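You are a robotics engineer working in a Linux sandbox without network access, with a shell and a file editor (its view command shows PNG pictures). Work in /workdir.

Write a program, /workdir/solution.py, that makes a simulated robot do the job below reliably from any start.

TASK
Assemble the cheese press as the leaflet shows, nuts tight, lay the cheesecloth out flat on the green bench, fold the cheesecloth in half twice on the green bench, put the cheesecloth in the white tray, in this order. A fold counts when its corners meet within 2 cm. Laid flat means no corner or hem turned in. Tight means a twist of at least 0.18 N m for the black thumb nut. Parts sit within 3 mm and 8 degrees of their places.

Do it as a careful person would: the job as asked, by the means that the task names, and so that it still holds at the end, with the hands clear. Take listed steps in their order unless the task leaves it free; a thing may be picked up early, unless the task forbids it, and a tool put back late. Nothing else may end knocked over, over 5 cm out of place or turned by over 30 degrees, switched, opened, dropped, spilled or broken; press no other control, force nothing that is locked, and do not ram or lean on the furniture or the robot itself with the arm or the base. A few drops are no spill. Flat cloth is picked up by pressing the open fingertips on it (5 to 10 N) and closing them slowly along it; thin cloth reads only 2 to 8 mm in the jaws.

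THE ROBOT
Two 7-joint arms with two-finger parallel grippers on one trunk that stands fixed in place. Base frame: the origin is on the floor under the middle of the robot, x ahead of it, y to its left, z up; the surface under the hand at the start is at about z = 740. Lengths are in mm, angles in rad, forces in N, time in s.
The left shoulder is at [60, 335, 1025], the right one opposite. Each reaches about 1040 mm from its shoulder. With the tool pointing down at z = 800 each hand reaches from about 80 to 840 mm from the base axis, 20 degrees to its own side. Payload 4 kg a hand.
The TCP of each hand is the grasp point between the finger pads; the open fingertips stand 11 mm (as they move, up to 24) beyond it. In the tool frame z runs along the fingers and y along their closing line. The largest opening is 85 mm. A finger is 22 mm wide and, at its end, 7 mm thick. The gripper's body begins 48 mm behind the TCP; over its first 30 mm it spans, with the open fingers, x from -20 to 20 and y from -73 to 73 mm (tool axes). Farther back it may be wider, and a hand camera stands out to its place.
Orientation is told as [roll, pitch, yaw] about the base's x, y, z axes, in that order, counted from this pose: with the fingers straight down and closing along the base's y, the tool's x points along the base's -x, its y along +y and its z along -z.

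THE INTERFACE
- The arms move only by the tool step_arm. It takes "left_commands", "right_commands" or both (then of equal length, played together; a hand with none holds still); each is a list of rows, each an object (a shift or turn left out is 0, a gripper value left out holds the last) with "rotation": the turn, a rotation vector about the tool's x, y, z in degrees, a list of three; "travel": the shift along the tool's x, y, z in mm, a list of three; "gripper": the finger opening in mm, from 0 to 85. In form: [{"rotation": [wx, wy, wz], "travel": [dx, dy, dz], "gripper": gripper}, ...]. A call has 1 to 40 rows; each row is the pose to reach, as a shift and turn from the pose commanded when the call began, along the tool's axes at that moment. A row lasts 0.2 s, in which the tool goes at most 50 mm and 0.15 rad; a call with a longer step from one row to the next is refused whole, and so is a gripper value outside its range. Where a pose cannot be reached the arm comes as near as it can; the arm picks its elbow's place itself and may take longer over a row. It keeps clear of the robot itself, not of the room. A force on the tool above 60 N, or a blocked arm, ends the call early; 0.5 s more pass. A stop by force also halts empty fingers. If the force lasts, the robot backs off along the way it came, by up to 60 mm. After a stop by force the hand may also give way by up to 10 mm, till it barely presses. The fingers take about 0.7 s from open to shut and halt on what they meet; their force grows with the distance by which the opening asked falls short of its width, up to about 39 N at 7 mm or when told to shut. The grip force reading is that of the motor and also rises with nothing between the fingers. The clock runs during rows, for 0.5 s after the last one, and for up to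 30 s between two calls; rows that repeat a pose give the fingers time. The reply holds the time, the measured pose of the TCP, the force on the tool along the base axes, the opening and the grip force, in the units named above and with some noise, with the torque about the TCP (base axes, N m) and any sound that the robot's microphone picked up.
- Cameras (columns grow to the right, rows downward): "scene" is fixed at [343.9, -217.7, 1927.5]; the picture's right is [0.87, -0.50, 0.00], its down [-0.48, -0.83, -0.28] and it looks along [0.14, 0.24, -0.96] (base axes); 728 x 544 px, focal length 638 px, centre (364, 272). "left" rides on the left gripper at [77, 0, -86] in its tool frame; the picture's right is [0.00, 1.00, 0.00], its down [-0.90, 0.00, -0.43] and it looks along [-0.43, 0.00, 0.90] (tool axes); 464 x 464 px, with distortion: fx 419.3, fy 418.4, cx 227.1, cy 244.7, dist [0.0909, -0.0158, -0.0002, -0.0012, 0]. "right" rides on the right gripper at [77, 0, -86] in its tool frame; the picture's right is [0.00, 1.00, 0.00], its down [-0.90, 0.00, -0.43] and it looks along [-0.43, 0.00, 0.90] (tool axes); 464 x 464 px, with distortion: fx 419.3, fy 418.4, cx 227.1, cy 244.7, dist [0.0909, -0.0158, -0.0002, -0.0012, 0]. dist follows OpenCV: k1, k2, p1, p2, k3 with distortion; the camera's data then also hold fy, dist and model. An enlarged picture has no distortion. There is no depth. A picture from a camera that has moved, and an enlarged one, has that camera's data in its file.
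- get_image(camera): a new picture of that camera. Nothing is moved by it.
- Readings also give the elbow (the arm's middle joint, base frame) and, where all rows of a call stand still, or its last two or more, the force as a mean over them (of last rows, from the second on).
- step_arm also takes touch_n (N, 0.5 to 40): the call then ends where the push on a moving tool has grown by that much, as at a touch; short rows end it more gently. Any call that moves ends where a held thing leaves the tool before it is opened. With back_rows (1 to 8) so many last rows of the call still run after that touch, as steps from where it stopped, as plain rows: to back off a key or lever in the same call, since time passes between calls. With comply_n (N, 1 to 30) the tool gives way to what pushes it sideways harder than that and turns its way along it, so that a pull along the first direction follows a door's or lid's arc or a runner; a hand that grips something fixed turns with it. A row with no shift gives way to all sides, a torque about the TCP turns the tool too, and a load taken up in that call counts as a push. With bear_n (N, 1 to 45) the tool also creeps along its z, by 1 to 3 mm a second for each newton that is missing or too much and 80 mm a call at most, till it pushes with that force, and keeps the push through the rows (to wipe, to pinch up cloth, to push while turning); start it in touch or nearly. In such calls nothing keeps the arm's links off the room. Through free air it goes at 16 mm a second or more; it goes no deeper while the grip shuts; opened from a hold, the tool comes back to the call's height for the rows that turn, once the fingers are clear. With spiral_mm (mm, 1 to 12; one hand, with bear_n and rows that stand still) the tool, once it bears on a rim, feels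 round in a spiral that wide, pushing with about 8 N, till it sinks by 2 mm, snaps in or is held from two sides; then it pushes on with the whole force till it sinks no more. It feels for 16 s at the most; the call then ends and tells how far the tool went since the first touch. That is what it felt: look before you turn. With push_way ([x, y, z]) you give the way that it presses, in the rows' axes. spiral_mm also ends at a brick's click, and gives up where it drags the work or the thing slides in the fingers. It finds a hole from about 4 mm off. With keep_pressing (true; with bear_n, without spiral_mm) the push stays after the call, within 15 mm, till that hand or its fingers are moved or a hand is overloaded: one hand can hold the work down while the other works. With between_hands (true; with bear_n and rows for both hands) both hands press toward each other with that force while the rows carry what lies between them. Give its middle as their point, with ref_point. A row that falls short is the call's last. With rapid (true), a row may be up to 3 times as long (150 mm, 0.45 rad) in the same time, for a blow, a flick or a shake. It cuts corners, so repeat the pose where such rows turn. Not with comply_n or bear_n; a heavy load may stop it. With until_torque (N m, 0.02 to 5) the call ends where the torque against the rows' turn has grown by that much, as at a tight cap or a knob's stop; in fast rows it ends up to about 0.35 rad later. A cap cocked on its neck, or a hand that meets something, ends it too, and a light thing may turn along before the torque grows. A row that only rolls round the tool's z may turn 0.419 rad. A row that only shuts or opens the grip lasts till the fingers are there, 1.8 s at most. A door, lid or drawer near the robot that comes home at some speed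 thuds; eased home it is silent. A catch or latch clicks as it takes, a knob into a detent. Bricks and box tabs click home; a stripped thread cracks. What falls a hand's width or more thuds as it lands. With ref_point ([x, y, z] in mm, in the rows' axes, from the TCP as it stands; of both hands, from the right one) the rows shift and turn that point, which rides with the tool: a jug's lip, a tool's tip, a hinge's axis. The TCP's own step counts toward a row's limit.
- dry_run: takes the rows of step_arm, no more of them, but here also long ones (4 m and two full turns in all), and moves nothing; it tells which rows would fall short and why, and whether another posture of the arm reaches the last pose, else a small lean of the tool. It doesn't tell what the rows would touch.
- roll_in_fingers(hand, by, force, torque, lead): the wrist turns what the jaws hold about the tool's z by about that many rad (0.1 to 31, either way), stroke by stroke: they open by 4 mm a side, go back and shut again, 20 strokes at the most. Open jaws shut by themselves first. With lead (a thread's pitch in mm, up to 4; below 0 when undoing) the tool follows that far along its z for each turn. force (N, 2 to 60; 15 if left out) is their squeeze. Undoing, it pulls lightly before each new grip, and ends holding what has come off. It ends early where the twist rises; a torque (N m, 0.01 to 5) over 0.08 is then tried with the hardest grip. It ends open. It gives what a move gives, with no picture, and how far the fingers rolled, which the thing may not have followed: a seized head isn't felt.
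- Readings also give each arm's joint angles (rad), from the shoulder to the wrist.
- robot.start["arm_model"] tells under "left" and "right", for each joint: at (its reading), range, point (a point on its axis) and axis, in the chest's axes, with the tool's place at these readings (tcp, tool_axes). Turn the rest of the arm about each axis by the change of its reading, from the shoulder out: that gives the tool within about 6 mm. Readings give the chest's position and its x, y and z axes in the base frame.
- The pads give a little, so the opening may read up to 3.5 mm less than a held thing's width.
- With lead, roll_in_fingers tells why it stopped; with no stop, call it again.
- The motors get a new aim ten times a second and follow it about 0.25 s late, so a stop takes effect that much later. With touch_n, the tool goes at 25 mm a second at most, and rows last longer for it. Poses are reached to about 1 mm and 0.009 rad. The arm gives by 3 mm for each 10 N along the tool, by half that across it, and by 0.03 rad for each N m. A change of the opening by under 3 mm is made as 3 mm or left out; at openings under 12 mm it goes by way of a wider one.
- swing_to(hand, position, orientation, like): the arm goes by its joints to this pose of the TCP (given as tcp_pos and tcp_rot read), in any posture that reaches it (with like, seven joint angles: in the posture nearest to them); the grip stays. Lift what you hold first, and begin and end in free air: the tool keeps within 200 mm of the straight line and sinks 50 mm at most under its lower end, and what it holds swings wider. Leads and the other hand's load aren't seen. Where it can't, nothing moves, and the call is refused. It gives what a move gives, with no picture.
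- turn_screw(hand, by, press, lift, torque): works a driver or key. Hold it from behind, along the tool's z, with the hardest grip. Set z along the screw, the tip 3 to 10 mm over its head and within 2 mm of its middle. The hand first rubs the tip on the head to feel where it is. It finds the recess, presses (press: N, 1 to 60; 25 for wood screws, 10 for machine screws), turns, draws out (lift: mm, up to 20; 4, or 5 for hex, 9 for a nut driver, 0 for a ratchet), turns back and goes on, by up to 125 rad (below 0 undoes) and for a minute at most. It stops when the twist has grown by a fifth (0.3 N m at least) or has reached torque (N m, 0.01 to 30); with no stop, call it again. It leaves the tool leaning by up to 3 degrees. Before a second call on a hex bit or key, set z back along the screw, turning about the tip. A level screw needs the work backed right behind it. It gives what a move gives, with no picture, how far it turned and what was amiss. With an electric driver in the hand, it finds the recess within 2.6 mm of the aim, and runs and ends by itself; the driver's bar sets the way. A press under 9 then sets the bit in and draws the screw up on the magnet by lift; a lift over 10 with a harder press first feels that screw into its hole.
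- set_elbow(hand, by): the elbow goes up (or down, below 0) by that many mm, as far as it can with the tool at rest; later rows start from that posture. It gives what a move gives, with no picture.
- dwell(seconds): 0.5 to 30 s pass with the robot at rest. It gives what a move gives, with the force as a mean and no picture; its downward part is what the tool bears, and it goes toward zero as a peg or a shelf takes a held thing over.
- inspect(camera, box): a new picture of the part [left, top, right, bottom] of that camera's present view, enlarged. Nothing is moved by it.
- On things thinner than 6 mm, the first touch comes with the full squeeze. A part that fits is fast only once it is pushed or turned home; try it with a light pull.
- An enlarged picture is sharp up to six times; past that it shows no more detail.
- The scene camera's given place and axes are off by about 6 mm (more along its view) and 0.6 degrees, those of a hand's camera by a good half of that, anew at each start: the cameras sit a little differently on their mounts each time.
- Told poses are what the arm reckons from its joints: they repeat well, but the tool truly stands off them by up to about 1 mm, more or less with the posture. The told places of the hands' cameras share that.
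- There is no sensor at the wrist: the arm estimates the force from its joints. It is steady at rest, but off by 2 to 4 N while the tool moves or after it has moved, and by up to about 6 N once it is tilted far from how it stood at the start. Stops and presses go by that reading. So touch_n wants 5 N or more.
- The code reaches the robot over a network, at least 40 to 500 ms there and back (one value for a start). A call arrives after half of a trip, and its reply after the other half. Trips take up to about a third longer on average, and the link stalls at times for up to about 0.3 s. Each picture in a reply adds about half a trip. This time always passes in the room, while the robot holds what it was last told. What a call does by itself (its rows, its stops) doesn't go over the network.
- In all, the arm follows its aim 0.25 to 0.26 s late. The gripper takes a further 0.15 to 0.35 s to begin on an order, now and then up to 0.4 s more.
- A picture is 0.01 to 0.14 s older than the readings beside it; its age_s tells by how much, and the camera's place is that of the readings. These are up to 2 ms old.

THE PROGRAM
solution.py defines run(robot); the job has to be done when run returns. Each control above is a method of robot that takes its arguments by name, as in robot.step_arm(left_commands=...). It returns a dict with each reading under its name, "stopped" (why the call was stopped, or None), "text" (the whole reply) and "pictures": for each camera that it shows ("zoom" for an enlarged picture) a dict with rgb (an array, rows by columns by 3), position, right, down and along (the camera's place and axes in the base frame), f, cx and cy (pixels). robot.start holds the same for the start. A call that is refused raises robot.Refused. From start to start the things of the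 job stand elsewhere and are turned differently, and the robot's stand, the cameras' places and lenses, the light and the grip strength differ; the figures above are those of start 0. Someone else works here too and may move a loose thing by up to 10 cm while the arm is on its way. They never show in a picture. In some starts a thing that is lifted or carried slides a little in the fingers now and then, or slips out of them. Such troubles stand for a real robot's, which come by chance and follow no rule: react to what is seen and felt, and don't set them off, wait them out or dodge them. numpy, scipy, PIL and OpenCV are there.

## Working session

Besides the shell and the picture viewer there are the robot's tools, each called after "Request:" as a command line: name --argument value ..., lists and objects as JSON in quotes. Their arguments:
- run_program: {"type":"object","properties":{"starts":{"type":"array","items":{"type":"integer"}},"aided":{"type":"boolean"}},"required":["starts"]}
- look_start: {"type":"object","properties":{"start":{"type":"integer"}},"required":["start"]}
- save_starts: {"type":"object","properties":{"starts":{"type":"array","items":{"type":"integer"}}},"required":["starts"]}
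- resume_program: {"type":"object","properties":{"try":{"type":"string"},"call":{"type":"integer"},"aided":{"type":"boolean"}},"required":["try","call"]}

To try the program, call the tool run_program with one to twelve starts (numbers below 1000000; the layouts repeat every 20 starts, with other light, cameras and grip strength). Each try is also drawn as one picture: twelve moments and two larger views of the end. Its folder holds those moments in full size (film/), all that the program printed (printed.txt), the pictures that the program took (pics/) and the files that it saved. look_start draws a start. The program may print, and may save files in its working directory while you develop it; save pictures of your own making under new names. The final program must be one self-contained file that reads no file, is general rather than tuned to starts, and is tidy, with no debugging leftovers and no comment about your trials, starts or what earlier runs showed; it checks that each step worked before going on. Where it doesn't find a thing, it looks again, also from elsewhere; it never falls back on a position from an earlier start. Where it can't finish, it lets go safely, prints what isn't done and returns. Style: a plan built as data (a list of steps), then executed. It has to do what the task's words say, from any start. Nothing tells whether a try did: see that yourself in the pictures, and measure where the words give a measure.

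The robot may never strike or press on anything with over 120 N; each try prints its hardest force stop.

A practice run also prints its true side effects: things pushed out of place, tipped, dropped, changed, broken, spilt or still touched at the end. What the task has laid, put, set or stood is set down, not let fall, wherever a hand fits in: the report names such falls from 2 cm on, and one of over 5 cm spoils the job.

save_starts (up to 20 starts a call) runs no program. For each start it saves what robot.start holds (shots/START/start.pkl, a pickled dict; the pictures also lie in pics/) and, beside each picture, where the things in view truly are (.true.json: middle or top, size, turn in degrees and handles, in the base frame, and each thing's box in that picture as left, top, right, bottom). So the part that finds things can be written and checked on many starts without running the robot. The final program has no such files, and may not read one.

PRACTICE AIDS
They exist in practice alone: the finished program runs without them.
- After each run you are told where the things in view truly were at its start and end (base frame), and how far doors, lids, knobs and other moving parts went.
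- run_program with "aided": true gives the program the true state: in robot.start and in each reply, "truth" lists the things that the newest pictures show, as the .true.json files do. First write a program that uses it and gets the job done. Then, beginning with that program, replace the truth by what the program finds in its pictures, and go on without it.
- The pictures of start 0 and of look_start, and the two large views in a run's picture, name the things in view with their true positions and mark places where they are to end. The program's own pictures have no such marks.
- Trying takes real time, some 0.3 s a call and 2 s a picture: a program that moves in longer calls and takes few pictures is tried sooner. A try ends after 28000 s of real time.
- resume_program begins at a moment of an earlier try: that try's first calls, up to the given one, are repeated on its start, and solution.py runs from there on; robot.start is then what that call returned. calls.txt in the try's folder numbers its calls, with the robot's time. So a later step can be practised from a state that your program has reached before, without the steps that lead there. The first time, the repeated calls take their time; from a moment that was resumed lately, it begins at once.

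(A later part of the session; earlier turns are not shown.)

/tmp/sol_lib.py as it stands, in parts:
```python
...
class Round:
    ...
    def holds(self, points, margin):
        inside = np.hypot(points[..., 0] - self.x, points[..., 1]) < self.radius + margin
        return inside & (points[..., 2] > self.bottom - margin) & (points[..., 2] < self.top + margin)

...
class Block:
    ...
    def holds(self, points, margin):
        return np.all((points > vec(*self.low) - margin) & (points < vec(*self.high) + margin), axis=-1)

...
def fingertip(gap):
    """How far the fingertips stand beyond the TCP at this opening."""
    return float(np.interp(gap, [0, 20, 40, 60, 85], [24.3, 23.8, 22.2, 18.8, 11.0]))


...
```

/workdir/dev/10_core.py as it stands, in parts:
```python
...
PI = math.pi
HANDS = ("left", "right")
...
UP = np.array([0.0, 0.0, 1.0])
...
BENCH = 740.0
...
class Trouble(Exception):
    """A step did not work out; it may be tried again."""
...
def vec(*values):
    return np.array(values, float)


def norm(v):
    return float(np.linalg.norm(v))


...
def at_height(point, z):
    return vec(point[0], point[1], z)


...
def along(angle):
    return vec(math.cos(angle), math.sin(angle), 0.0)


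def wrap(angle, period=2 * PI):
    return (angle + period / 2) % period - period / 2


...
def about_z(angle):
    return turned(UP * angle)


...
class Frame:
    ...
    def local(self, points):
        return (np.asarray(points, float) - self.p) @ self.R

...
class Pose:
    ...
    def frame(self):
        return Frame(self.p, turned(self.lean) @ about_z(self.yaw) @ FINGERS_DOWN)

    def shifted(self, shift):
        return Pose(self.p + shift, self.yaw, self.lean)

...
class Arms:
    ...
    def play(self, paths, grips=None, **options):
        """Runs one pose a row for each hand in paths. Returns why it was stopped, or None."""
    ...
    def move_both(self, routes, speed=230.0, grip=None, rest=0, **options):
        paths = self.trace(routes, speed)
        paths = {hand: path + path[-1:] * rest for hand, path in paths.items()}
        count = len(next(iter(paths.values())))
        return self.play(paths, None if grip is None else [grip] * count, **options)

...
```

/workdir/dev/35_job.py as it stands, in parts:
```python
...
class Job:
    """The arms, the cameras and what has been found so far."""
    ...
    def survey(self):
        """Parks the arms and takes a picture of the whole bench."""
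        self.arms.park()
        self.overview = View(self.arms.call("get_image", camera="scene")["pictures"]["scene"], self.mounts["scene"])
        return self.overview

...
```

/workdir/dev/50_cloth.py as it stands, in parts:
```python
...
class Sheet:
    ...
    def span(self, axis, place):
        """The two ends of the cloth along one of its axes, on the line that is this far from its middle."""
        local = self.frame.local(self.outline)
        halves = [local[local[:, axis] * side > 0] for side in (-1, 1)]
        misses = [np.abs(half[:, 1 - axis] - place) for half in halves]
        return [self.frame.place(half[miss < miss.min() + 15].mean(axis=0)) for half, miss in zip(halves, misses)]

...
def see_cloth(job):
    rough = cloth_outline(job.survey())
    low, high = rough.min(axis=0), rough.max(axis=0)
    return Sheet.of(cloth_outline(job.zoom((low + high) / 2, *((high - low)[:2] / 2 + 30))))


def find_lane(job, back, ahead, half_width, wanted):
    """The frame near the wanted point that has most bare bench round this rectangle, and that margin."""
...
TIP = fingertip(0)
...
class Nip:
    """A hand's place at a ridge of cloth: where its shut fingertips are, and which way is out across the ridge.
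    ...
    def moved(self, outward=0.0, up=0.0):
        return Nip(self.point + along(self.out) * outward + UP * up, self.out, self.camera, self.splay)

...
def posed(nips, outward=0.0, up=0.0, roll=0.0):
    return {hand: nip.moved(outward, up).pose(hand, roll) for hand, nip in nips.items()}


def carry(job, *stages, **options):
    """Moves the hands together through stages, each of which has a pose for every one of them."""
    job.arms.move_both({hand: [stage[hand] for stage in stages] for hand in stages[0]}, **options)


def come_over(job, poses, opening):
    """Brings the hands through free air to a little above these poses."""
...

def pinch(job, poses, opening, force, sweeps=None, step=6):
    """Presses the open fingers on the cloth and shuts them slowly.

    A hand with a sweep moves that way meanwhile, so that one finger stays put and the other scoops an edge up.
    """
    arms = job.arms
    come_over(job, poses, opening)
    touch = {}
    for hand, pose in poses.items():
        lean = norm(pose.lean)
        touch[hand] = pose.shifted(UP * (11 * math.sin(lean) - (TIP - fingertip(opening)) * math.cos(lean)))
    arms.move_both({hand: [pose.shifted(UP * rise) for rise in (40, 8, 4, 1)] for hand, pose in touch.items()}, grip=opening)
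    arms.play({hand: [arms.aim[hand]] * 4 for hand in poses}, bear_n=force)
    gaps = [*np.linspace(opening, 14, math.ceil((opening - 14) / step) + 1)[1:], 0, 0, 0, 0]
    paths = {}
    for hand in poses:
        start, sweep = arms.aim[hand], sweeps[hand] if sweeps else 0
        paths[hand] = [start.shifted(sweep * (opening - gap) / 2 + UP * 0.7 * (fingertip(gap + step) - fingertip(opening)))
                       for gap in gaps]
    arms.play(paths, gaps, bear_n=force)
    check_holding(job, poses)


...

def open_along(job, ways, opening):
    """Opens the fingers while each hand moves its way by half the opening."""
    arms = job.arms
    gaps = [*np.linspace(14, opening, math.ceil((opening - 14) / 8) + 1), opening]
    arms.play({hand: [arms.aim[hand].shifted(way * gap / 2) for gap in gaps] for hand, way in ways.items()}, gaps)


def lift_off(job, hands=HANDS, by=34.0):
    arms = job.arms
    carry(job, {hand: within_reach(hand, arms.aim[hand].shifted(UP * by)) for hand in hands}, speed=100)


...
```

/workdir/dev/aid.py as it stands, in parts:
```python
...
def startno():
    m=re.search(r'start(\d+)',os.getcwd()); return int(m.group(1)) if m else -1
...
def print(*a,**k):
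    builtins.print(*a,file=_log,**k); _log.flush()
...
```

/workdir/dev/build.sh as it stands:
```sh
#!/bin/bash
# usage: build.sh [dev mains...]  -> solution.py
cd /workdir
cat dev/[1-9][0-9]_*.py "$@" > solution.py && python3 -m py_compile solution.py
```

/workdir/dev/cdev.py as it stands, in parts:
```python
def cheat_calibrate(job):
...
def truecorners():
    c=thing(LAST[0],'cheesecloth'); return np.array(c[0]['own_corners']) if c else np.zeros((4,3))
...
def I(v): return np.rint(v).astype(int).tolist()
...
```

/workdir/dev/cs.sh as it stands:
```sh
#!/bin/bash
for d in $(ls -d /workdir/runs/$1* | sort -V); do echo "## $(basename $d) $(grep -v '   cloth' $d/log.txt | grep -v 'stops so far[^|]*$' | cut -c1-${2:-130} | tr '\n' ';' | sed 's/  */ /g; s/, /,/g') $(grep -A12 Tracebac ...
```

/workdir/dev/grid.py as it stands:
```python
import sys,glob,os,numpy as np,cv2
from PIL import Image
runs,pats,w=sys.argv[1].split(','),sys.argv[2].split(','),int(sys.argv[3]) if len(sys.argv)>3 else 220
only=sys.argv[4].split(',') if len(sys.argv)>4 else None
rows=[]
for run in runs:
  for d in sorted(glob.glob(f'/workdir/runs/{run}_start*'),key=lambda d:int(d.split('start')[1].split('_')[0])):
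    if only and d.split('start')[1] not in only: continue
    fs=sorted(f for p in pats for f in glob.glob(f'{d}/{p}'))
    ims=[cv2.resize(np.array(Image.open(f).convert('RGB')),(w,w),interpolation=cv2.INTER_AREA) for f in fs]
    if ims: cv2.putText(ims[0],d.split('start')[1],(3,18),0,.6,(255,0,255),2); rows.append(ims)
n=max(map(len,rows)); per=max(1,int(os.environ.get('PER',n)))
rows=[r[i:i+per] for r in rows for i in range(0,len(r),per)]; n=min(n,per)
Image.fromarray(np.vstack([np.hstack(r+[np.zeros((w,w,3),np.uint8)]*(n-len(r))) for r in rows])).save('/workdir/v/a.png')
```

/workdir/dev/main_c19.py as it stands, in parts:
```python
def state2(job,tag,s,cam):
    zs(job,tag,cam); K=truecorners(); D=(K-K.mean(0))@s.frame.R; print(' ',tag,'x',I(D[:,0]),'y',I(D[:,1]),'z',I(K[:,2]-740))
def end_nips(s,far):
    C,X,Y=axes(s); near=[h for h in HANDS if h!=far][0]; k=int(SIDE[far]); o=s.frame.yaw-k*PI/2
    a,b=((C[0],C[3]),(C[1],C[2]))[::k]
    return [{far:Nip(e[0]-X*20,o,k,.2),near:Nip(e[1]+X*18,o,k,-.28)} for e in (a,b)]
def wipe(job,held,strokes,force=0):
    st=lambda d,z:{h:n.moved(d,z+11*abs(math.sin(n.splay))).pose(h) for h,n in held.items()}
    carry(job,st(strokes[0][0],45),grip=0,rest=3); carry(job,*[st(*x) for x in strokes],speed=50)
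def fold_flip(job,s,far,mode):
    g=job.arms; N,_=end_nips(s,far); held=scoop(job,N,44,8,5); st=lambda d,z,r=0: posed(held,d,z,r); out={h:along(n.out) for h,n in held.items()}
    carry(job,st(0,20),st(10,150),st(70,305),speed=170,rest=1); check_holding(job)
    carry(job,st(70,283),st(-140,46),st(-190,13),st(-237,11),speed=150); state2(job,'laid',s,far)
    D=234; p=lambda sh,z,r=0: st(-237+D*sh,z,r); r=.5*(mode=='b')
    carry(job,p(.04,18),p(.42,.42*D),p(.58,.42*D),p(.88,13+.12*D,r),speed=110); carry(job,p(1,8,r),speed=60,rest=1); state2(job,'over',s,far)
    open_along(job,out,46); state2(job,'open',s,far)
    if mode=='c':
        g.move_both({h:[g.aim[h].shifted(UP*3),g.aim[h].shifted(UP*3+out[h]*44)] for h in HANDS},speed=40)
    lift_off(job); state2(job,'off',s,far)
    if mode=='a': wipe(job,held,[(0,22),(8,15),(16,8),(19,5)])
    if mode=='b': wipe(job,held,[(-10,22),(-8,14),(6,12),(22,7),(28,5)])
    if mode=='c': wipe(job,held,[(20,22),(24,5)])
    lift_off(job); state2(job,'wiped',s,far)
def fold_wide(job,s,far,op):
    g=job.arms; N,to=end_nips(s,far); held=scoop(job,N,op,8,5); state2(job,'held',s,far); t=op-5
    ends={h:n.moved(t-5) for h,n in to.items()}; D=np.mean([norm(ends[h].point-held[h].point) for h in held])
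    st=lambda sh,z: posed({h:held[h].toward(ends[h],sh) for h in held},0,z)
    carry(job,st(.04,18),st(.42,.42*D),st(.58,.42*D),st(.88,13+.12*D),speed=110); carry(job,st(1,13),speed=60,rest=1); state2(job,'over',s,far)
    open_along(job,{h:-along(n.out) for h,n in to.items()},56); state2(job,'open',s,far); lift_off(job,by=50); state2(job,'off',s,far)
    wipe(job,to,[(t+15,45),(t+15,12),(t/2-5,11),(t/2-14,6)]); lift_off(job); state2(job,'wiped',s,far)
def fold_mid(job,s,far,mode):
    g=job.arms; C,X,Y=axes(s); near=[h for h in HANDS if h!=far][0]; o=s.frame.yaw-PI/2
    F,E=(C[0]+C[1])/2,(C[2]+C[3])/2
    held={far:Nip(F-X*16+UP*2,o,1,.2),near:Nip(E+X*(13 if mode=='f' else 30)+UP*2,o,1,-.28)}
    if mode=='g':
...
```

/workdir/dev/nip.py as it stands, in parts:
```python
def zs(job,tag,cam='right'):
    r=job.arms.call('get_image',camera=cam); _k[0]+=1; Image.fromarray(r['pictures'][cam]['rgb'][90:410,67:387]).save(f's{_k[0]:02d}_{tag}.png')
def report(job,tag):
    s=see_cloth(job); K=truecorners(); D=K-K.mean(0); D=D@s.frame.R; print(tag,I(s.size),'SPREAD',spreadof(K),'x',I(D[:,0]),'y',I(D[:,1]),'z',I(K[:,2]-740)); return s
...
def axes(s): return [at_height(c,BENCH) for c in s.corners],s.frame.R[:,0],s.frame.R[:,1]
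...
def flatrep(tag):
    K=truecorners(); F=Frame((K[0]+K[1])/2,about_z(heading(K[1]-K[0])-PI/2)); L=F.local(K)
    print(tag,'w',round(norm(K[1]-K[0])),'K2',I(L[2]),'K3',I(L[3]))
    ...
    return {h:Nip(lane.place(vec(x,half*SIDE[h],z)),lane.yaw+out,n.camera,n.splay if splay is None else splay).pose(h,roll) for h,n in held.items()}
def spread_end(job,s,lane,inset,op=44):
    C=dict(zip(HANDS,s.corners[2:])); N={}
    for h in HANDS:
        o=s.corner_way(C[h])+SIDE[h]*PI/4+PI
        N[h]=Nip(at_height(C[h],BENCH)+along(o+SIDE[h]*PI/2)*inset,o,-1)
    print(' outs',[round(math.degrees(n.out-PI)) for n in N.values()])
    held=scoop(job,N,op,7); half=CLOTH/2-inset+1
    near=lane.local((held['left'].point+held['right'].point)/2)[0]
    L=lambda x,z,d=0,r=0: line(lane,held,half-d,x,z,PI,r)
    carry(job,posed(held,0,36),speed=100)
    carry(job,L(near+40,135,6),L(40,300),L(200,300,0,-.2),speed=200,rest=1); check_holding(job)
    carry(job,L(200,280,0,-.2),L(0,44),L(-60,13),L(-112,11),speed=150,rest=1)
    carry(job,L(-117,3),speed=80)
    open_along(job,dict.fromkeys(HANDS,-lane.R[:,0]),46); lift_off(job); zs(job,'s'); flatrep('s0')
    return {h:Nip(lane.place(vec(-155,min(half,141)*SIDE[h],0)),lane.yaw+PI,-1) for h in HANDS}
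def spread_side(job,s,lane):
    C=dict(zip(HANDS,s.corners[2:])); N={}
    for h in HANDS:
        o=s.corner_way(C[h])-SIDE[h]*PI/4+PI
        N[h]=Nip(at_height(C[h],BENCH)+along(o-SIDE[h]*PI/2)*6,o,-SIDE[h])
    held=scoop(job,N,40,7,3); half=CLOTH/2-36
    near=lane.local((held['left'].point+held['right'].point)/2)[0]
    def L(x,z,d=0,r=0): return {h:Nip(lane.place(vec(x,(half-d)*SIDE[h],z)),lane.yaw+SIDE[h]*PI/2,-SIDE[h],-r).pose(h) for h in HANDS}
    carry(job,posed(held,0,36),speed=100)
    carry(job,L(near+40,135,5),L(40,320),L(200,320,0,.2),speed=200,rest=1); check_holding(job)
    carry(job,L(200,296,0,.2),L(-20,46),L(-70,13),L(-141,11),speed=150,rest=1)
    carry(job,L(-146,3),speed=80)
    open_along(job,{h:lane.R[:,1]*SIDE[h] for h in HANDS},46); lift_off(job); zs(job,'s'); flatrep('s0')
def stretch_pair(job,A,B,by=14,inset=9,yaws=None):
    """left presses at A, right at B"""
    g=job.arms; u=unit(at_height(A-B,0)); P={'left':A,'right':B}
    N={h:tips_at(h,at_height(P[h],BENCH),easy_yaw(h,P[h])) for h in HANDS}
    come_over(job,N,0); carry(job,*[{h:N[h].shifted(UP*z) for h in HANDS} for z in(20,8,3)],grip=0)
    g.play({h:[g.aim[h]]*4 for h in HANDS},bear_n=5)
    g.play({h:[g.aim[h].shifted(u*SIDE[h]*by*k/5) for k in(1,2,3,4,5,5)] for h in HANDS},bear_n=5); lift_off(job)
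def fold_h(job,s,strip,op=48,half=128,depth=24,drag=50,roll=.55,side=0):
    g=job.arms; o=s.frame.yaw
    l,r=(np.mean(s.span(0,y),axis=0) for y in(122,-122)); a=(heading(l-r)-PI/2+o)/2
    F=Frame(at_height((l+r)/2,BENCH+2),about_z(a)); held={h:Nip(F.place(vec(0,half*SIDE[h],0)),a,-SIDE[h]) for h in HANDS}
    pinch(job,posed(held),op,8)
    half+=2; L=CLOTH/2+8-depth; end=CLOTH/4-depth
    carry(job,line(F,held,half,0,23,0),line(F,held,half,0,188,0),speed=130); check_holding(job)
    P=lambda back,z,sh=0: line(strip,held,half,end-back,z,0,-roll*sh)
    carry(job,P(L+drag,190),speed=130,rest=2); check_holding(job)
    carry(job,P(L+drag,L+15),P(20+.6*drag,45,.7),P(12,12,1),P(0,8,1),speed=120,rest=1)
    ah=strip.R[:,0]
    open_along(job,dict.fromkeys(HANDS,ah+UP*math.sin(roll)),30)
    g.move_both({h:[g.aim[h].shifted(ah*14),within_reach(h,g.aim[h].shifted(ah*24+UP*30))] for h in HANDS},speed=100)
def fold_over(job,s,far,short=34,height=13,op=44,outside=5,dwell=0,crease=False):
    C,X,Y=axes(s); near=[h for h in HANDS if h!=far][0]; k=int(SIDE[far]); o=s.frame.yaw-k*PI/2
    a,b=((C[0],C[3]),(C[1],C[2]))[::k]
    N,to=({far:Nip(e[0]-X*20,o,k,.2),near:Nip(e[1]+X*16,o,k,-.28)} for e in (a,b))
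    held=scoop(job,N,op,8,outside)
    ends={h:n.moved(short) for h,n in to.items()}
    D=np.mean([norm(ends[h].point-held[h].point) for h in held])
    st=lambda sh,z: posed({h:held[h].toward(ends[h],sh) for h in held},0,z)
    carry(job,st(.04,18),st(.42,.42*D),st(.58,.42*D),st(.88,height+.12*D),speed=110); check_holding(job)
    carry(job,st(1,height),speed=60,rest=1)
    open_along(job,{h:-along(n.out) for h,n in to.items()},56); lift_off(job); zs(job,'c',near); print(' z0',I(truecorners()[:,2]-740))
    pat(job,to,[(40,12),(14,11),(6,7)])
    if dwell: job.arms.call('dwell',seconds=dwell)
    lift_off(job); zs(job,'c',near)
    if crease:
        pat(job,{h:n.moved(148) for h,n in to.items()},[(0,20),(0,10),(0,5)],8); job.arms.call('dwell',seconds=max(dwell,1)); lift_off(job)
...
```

```bash
cd /workdir; dev/cs.sh 046 110 | sed 's/; g [0-9. ]*//g'; python3 dev/grid.py 046 's*_over.png,s*_open.png,s*_off.png,s*_wiped.png,s*_hang.png,s*_hump.png,s*_held.png' 240
```

```text
## 046_start73 V a;s0 w 309 K2 [-314,152,0] K3 [-310,-136,0];s1 w 314 K2 [-320,145,0] K3 [-312,-167,0];F1 [157,317] miss [0,1,-1] [1,4,0]; laid x [-6,8,6,-8] y [145,-141,-141,137] z [1,5,6,1]; over x [-9,10,8,-10] y [28,-25,-24,21] z [1,2,4,1]; open x [-10,10,10,-10] y [24,-29,-11,17] z [1,2,3,1]; off x [-10,10,10,-10] y [24,-29,-11,17] z [1,2,3,1]; wiped x [-14,13,15,-14] y [15,-30,7,8] z [1,2,3,1];F2 [173,154] SPREAD 52 x [-13,12,15,-14] y [15,-30,6,9] z [1,2,3,1]; 
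## 046_start93 V b;s0 w 309 K2 [-313,150,0] K3 [-309,-133,0];s1 w 315 K2 [-319,145,0] K3 [-313,-167,0];F1 [154,316] miss [1,-2,-1] [1,-1,0]; laid x [6,-6,-8,8] y [143,-138,-137,132] z [1,5,5,1]; over x [5,-5,-7,7] y [30,-23,-24,17] z [1,3,6,3]; open x [5,-5,-8,8] y [20,-13,-14,7] z [1,1,3,2]; off x [6,-6,-8,8] y [19,-12,-13,6] z [1,1,3,2]; wiped x [7,-6,-9,8] y [15,-8,-8,1] z [1,1,2,1];F2 [163,156] SPREAD 28 x [7,-6,-9,8] y [15,-8,-8,1] z [1,1,2,1]; 
## 046_start113 V c;s0 w 309 K2 [-313,152,0] K3 [-310,-122,0];s1 w 315 K2 [-319,146,0] K3 [-296,-156,0];F1 [153,318] miss [-8,-13,-14] [-1,-2,0]; laid x [8,-12,-5,8] y [141,-132,-132,123] z [1,5,11,11]; over x [7,-10,-4,8] y [27,-18,-19,10] z [1,3,12,10]; open x [3,-4,0,1] y [30,-24,-14,7] z [1,1,4,1]; off x [4,-2,-4,2] y [27,-27,-10,10] z [1,1,1,1]; wiped x [4,-2,-4,2] y [28,-27,-12,11] z [1,1,1,1];F2 [153,153] SPREAD 56 x [9,-7,-7,4] y [27,-27,-11,11] z [1,1,1,1]; 
## 046_start133 V d;s0 w 307 K2 [-312,155,0] K3 [-310,-126,0];s1 w 316 K2 [-320,146,0] K3 [-312,-140,0];F1 [155,324] miss [5,-14,-2] [-9,-31,1]; held x [-5,9,7,-11] y [-123,116,116,-109] z [1,8,3,3]; over x [-8,14,8,-14] y [-38,31,32,-24] z [1,13,11,2]; open x [-17,20,18,-21] y [-37,19,41,-23] z [1,15,9,1]; off x [-17,20,18,-21] y [-37,19,41,-23] z [1,15,9,1]; wiped x [-23,22,23,-22] y [-17,5,14,-3] z [1,20,22,2];F2 [163,141] SPREAD 55 x [-13,17,14,-18] y [-25,15,23,-12] z [1,21,23,2]; 
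## 046_start153 V e;TROUBLE the left hand does not hold the cloth; 
## 046_start173 V f;s0 w 309 K2 [-313,151,0] K3 [-309,-137,1];s1 w 315 K2 [-320,143,0] K3 [-311,-167,0];F1 [152,319] miss [5,-10,-1] [0,-10,1]; held x [1,1,1,-2] y [-142,133,139,-131] z [1,2,1,3]; hang x [7,-7,-2,3] y [-4,3,4,-3] z [28,28,41,41]; off x [8,-4,-7,3] y [7,6,-6,-7] z [1,1,2,1];F2 [159,161] SPREAD 20 x [8,-4,-7,3] y [7,6,-6,-7] z [1,1,2,1]; 
## 046_start193 V g;s0 w 309 K2 [-295,154,0] K3 [-309,-122,0];s1 w 316 K2 [-313,141,1] K3 [-297,-154,0];F1 [164,321] miss [40,-14,-10] [14,-12,-1]; hump x [29,7,-14,-22] y [-165,145,141,-121] z [1,1,1,8]; hump x [29,7,-14,-22] y [-164,146,146,-128] z [1,2,2,10]; held x [39,13,-26,-26] y [-150,134,114,-99] z [1,2,1,10]; hang x [54,11,-39,-25] y [-25,14,11,0] z [13,44,64,79]; off x [86,17,-46,-57] y [38,13,-11,-39] z [1,4,1,1];F2 [180,158] SPREAD 163 x [89,18,-47,-60] y [31,11,-8,-35] z [1,4,1,1]; 
```

View /workdir/v/a.png

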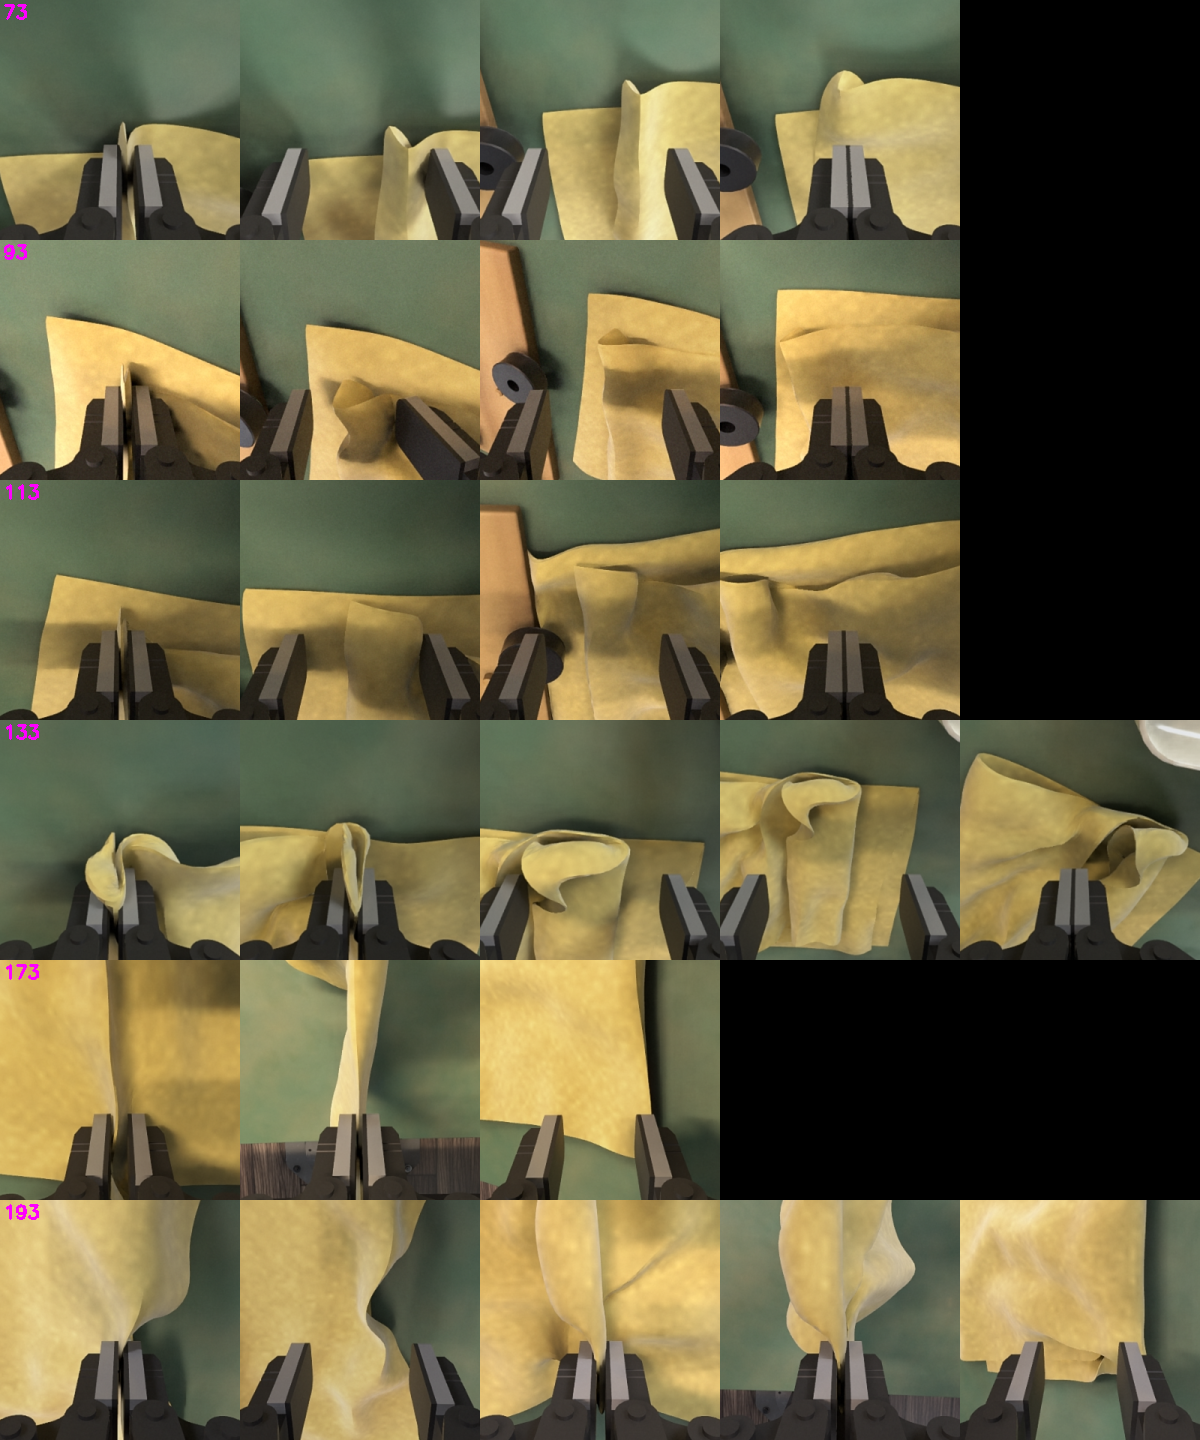

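```bash
cd /workdir && grep -v "   cloth" runs/046_start173/log.txt | tail -8 | cut -c1-200; grep " g " runs/046_start193/log.txt | tail -2; cat runs/046_start153/log.txt | tail -5 | cut -c1-200; ls runs/046_start173/*.png; python3 dev/grid.py 046 's*_z.png' 420 173
```

```text
 g 1.9 1.9
 g 1.9 1.9
F1 [152, 319] miss [5, -10, -1] [0, -10, 1]
 g 7.2 6.7
  held x [1, 1, 1, -2] y [-142, 133, 139, -131] z [1, 2, 1, 3]
  hang x [7, -7, -2, 3] y [-4, 3, 4, -3] z [28, 28, 41, 41]
  off x [8, -4, -7, 3] y [7, 6, -6, -7] z [1, 1, 2, 1]
F2 [159, 161] SPREAD 20 x [8, -4, -7, 3] y [7, 6, -6, -7] z [1, 1, 2, 1]
 g 1.9
 g 3.7 3.3
V e
 g 1.6 1.6
 g 1.2 1.6
TROUBLE the left hand does not hold the cloth
runs/046_start173/film.png
runs/046_start173/s01_z.png
runs/046_start173/s02_s.png
runs/046_start173/s03_z.png
runs/046_start173/s04_z.png
runs/046_start173/s05_z.png
runs/046_start173/s06_held.png
runs/046_start173/s07_hang.png
runs/046_start173/s08_off.png
runs/046_start173/s09_z.png
```

View /workdir/v/a.png

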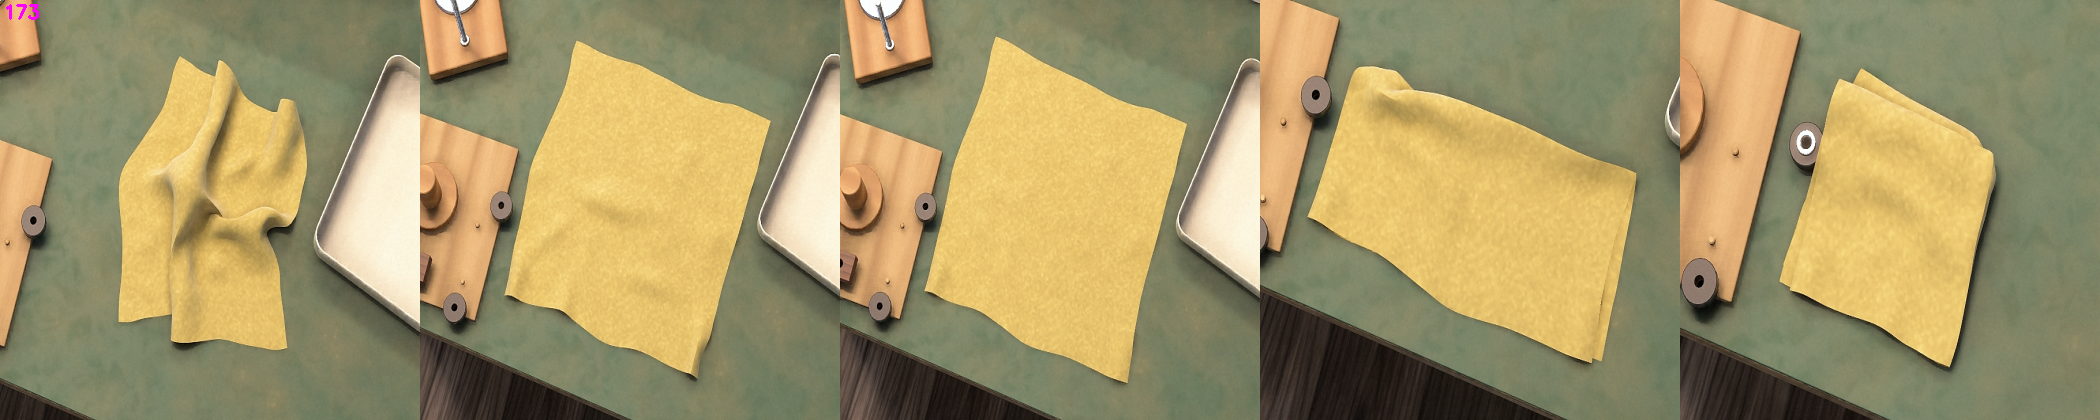

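```bash
cd /workdir && python3 - <<'E'
s=open('dev/50_cloth.py').read()
a=s.index("def pinch(job"); b=s.index("def open_along")
new='''def pinch(job, nips, opening, force, sweep=False, thickness=0.0, step=6):
    """Presses the open fingers on the cloth and shuts them slowly.

    With sweep the inner finger stays put. The hand rolls so that it stands higher than the outer one by thickness.
    """
    def pose(hand, gap, reach):
        shut = nips[hand].moved((gap - opening) / 2 * sweep, thickness / 2).pose(hand, -thickness / (max(gap, 14) + 7))
        return shut.shifted(UP * 11 * math.sin(norm(shut.lean)) + shut.frame.R[:, 2] * (TIP - reach))

    arms, reach = job.arms, fingertip(opening)
    touch = {hand: pose(hand, opening, reach) for hand in nips}
    come_over(job, touch, opening)
    carry(job, *({hand: touch[hand].shifted(UP * rise) for hand in nips} for rise in (40, 8, 4, 1)), grip=opening)
    arms.play({hand: [arms.aim[hand]] * 4 for hand in nips}, bear_n=force)
    gaps = [*np.linspace(opening, 14, math.ceil((opening - 14) / step) + 1)[1:], 0, 0, 0, 0]
    arms.play({hand: [pose(hand, gap, 0.3 * reach + 0.7 * fingertip(gap + step)).shifted(arms.aim[hand].p - touch[hand].p)
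                      for gap in gaps] for hand in nips}, gaps, bear_n=force)
    check_holding(job, nips)


def check_holding(job, hands=HANDS):
    for hand in hands:
        if not 0.7 < job.arms.gap(hand) < 16:
            raise Trouble(f"the {hand} hand does not hold the cloth")


def scoop(job, nips, opening=44.0, force=8.0, outside=4.0, thickness=0.0):
    """One finger pins the cloth near its edge and the other pushes the edge up against it. Returns the holds."""
    pinch(job, {hand: nip.moved(outside - opening / 2) for hand, nip in nips.items()}, opening, force, True, thickness)
    return {hand: nip.moved(outside - opening) for hand, nip in nips.items()}


'''
open('dev/50_cloth.py','w').write(s[:a]+new+s[b:])
s=open('dev/nip.py').read()
s=s.replace("pinch(job,posed(held),op,8)","pinch(job,held,op,8)")
s=s[:s.index("def spread_end")]+s[s.index("def spread_side"):s.index("def fold_over")]
s+='''def state2(job,tag,s,cam):
    zs(job,tag,cam); K=truecorners(); D=(K-K.mean(0))@s.frame.R; print(' ',tag,'x',I(D[:,0]),'y',I(D[:,1]),'z',I(K[:,2]-740))
def fold_mid(job,s,inset,force,op,upright=False,far='right',near='left'):
    g=job.arms; C,X,Y=axes(s); o=s.frame.yaw-PI/2
    m=np.mean([np.mean(s.frame.local(np.array(s.span(1,x)))[:,1]) for x in(-45,0,45)]); E,F=(at_height(p,BENCH+2) for p in s.span(0,m))
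    E,F=(p+Y*(m-s.frame.local(p)[1]) for p in(E,F))
    held={far:Nip(F-X*18,o,1,.2),near:Nip(E+X*inset,o,1,-.28)}
    pinch(job,held,op,force); state2(job,'held',s,near)
    L=163-op/2; end=78-op/2; r=0 if upright else -.55
    st=lambda back,z,sh=0: posed(held,end-back,z,r*sh)
    carry(job,posed(held,0,23),posed(held,0,188),speed=130); check_holding(job); state2(job,'hang',s,near)
    carry(job,st(L+50,190),speed=130,rest=2)
    carry(job,st(L+50,L+15),st(50,45,.7),st(12,12,1),st(0,6 if upright else 8,1),speed=120,rest=1)
    if upright: g.play({h:[g.aim[h]]*3 for h in HANDS},[30]*3)
    else:
        open_along(job,dict.fromkeys(HANDS,-Y+UP*.52),30); carry(job,{h:g.aim[h].shifted(-Y*14) for h in HANDS},speed=100)
    lift_off(job); state2(job,'off',s,near)
    return {h:n.moved(end,-2) for h,n in held.items()}
def transfer(job,s,tray,how,spine=None,t=1.8):
    g=job.arms; C,X,Y=axes(s); o=s.frame.yaw; ty=wrap(tray.yaw,PI/2); T=along(ty); depth=45
    if how in('E2','P2'): N={'left':Nip(C[1]-Y*32,o,-1,-.31),'right':Nip(C[0]+Y*18,o,-1,.25)}
    else: o-=PI/2; N={'right':Nip(C[0]-X*20,o,1,.22),'left':Nip(C[3]+X*24,o,1,-.3)}
    if how=='P2': held={h:n.moved(-38) for h,n in N.items()}; pinch(job,held,48,25)
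    elif how=='R1': held=scoop(job,spine,28,7,21,1.5); depth=20
    else: held=scoop(job,N,50,9,5,t)
    zs(job,'t','left')
    mid=np.mean([n.point for n in held.values()],0); way=1 if how in('E2','P2') else -1; turn=wrap(ty-o+(way<0)*PI)
    def st(m,turn,z): return {h:Nip(at_height(m,z)+about_z(turn)@(n.point-mid),o+turn,n.camera,n.splay).pose(h) for h,n in held.items()}
    carry(job,st(mid,0,775),speed=80)
    carry(job,st(mid-along(o)*60,0,925),speed=110); check_holding(job,held); state2(job,'h',s,'left')
    carry(job,st(mid-along(o)*60,turn/2,935),st(tray.p-T*85,turn,935),speed=130,rest=2); check_holding(job,held)
    carry(job,st(tray.p-T*85,turn,925-depth),st(tray.p+T*(50-depth),turn,785),st(tray.p+T*(87-depth),turn,754),speed=100,rest=1)
    open_along(job,dict.fromkeys(held,T),40); lift_off(job,held,70)
'''
open('dev/nip.py','w').write(s)
E
cat > dev/main_c20.py <<'E'
def run(robot):
    job=Job(robot); g=job.arms; n=startno(); v=VAR[n]
    print('V',v)
    tray=cheat_calibrate(job)
    try:
        s=see_cloth(job); lane,sp=find_lane(job,160,175,157,vec(480,0,0))
        spread_side(job,s,lane); s=see_cloth(job); C,X,Y=axes(s)
        stretch_pair(job,C[1]+(-X-Y)*14,C[3]+(X+Y)*8)
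        s=see_cloth(job); flatrep('s1')
        strip,sp=find_lane(job,85,100,172,vec(420,0,0))
        fold_h(job,s,strip)
        s=see_cloth(job); K=truecorners(); print('F1',I(s.size),'miss',I((K[0]-K[3])@s.frame.R),I((K[1]-K[2])@s.frame.R))
        spine=fold_mid(job,s,*v[:3],upright=v[3]=='R1')
        s=report(job,'F2')
        transfer(job,s,tray,v[3],spine); report(job,'TRAY')
    except Trouble as t:
        print('TROUBLE',t); g.move_both({h:[g.aim[h]]*3 for h in HANDS},grip=40); job.survey()
VAR=dict(zip((213,233,253,74,94,89,109),[(13,8,48,'R1'),(13,20,48,'E1'),(13,35,48,'R1'),(26,20,48,'E2'),(7,20,48,'E1'),(13,20,80,'E2'),(26,8,48,'P2')]))
E
dev/build.sh dev/aid.py dev/cdev.py dev/nip.py dev/main_c20.py && python3 dev/mock.py 213 233 74 109
```

```text
213 calls 90 TRAY [246, 208] SPREAD 342 x [128, 141, -151, -118] y [-91, 94, 107, -111] z [1, 1, 1, 1]
233 calls 91 TRAY [246, 208] SPREAD 342 x [128, 141, -151, -118] y [-91, 94, 107, -111] z [1, 1, 1, 1]
74 calls 91 TRAY [246, 208] SPREAD 342 x [128, 141, -151, -118] y [-91, 94, 107, -111] z [1, 1, 1, 1]
109 calls 91 TRAY [246, 208] SPREAD 342 x [128, 141, -151, -118] y [-91, 94, 107, -111] z [1, 1, 1, 1]
```

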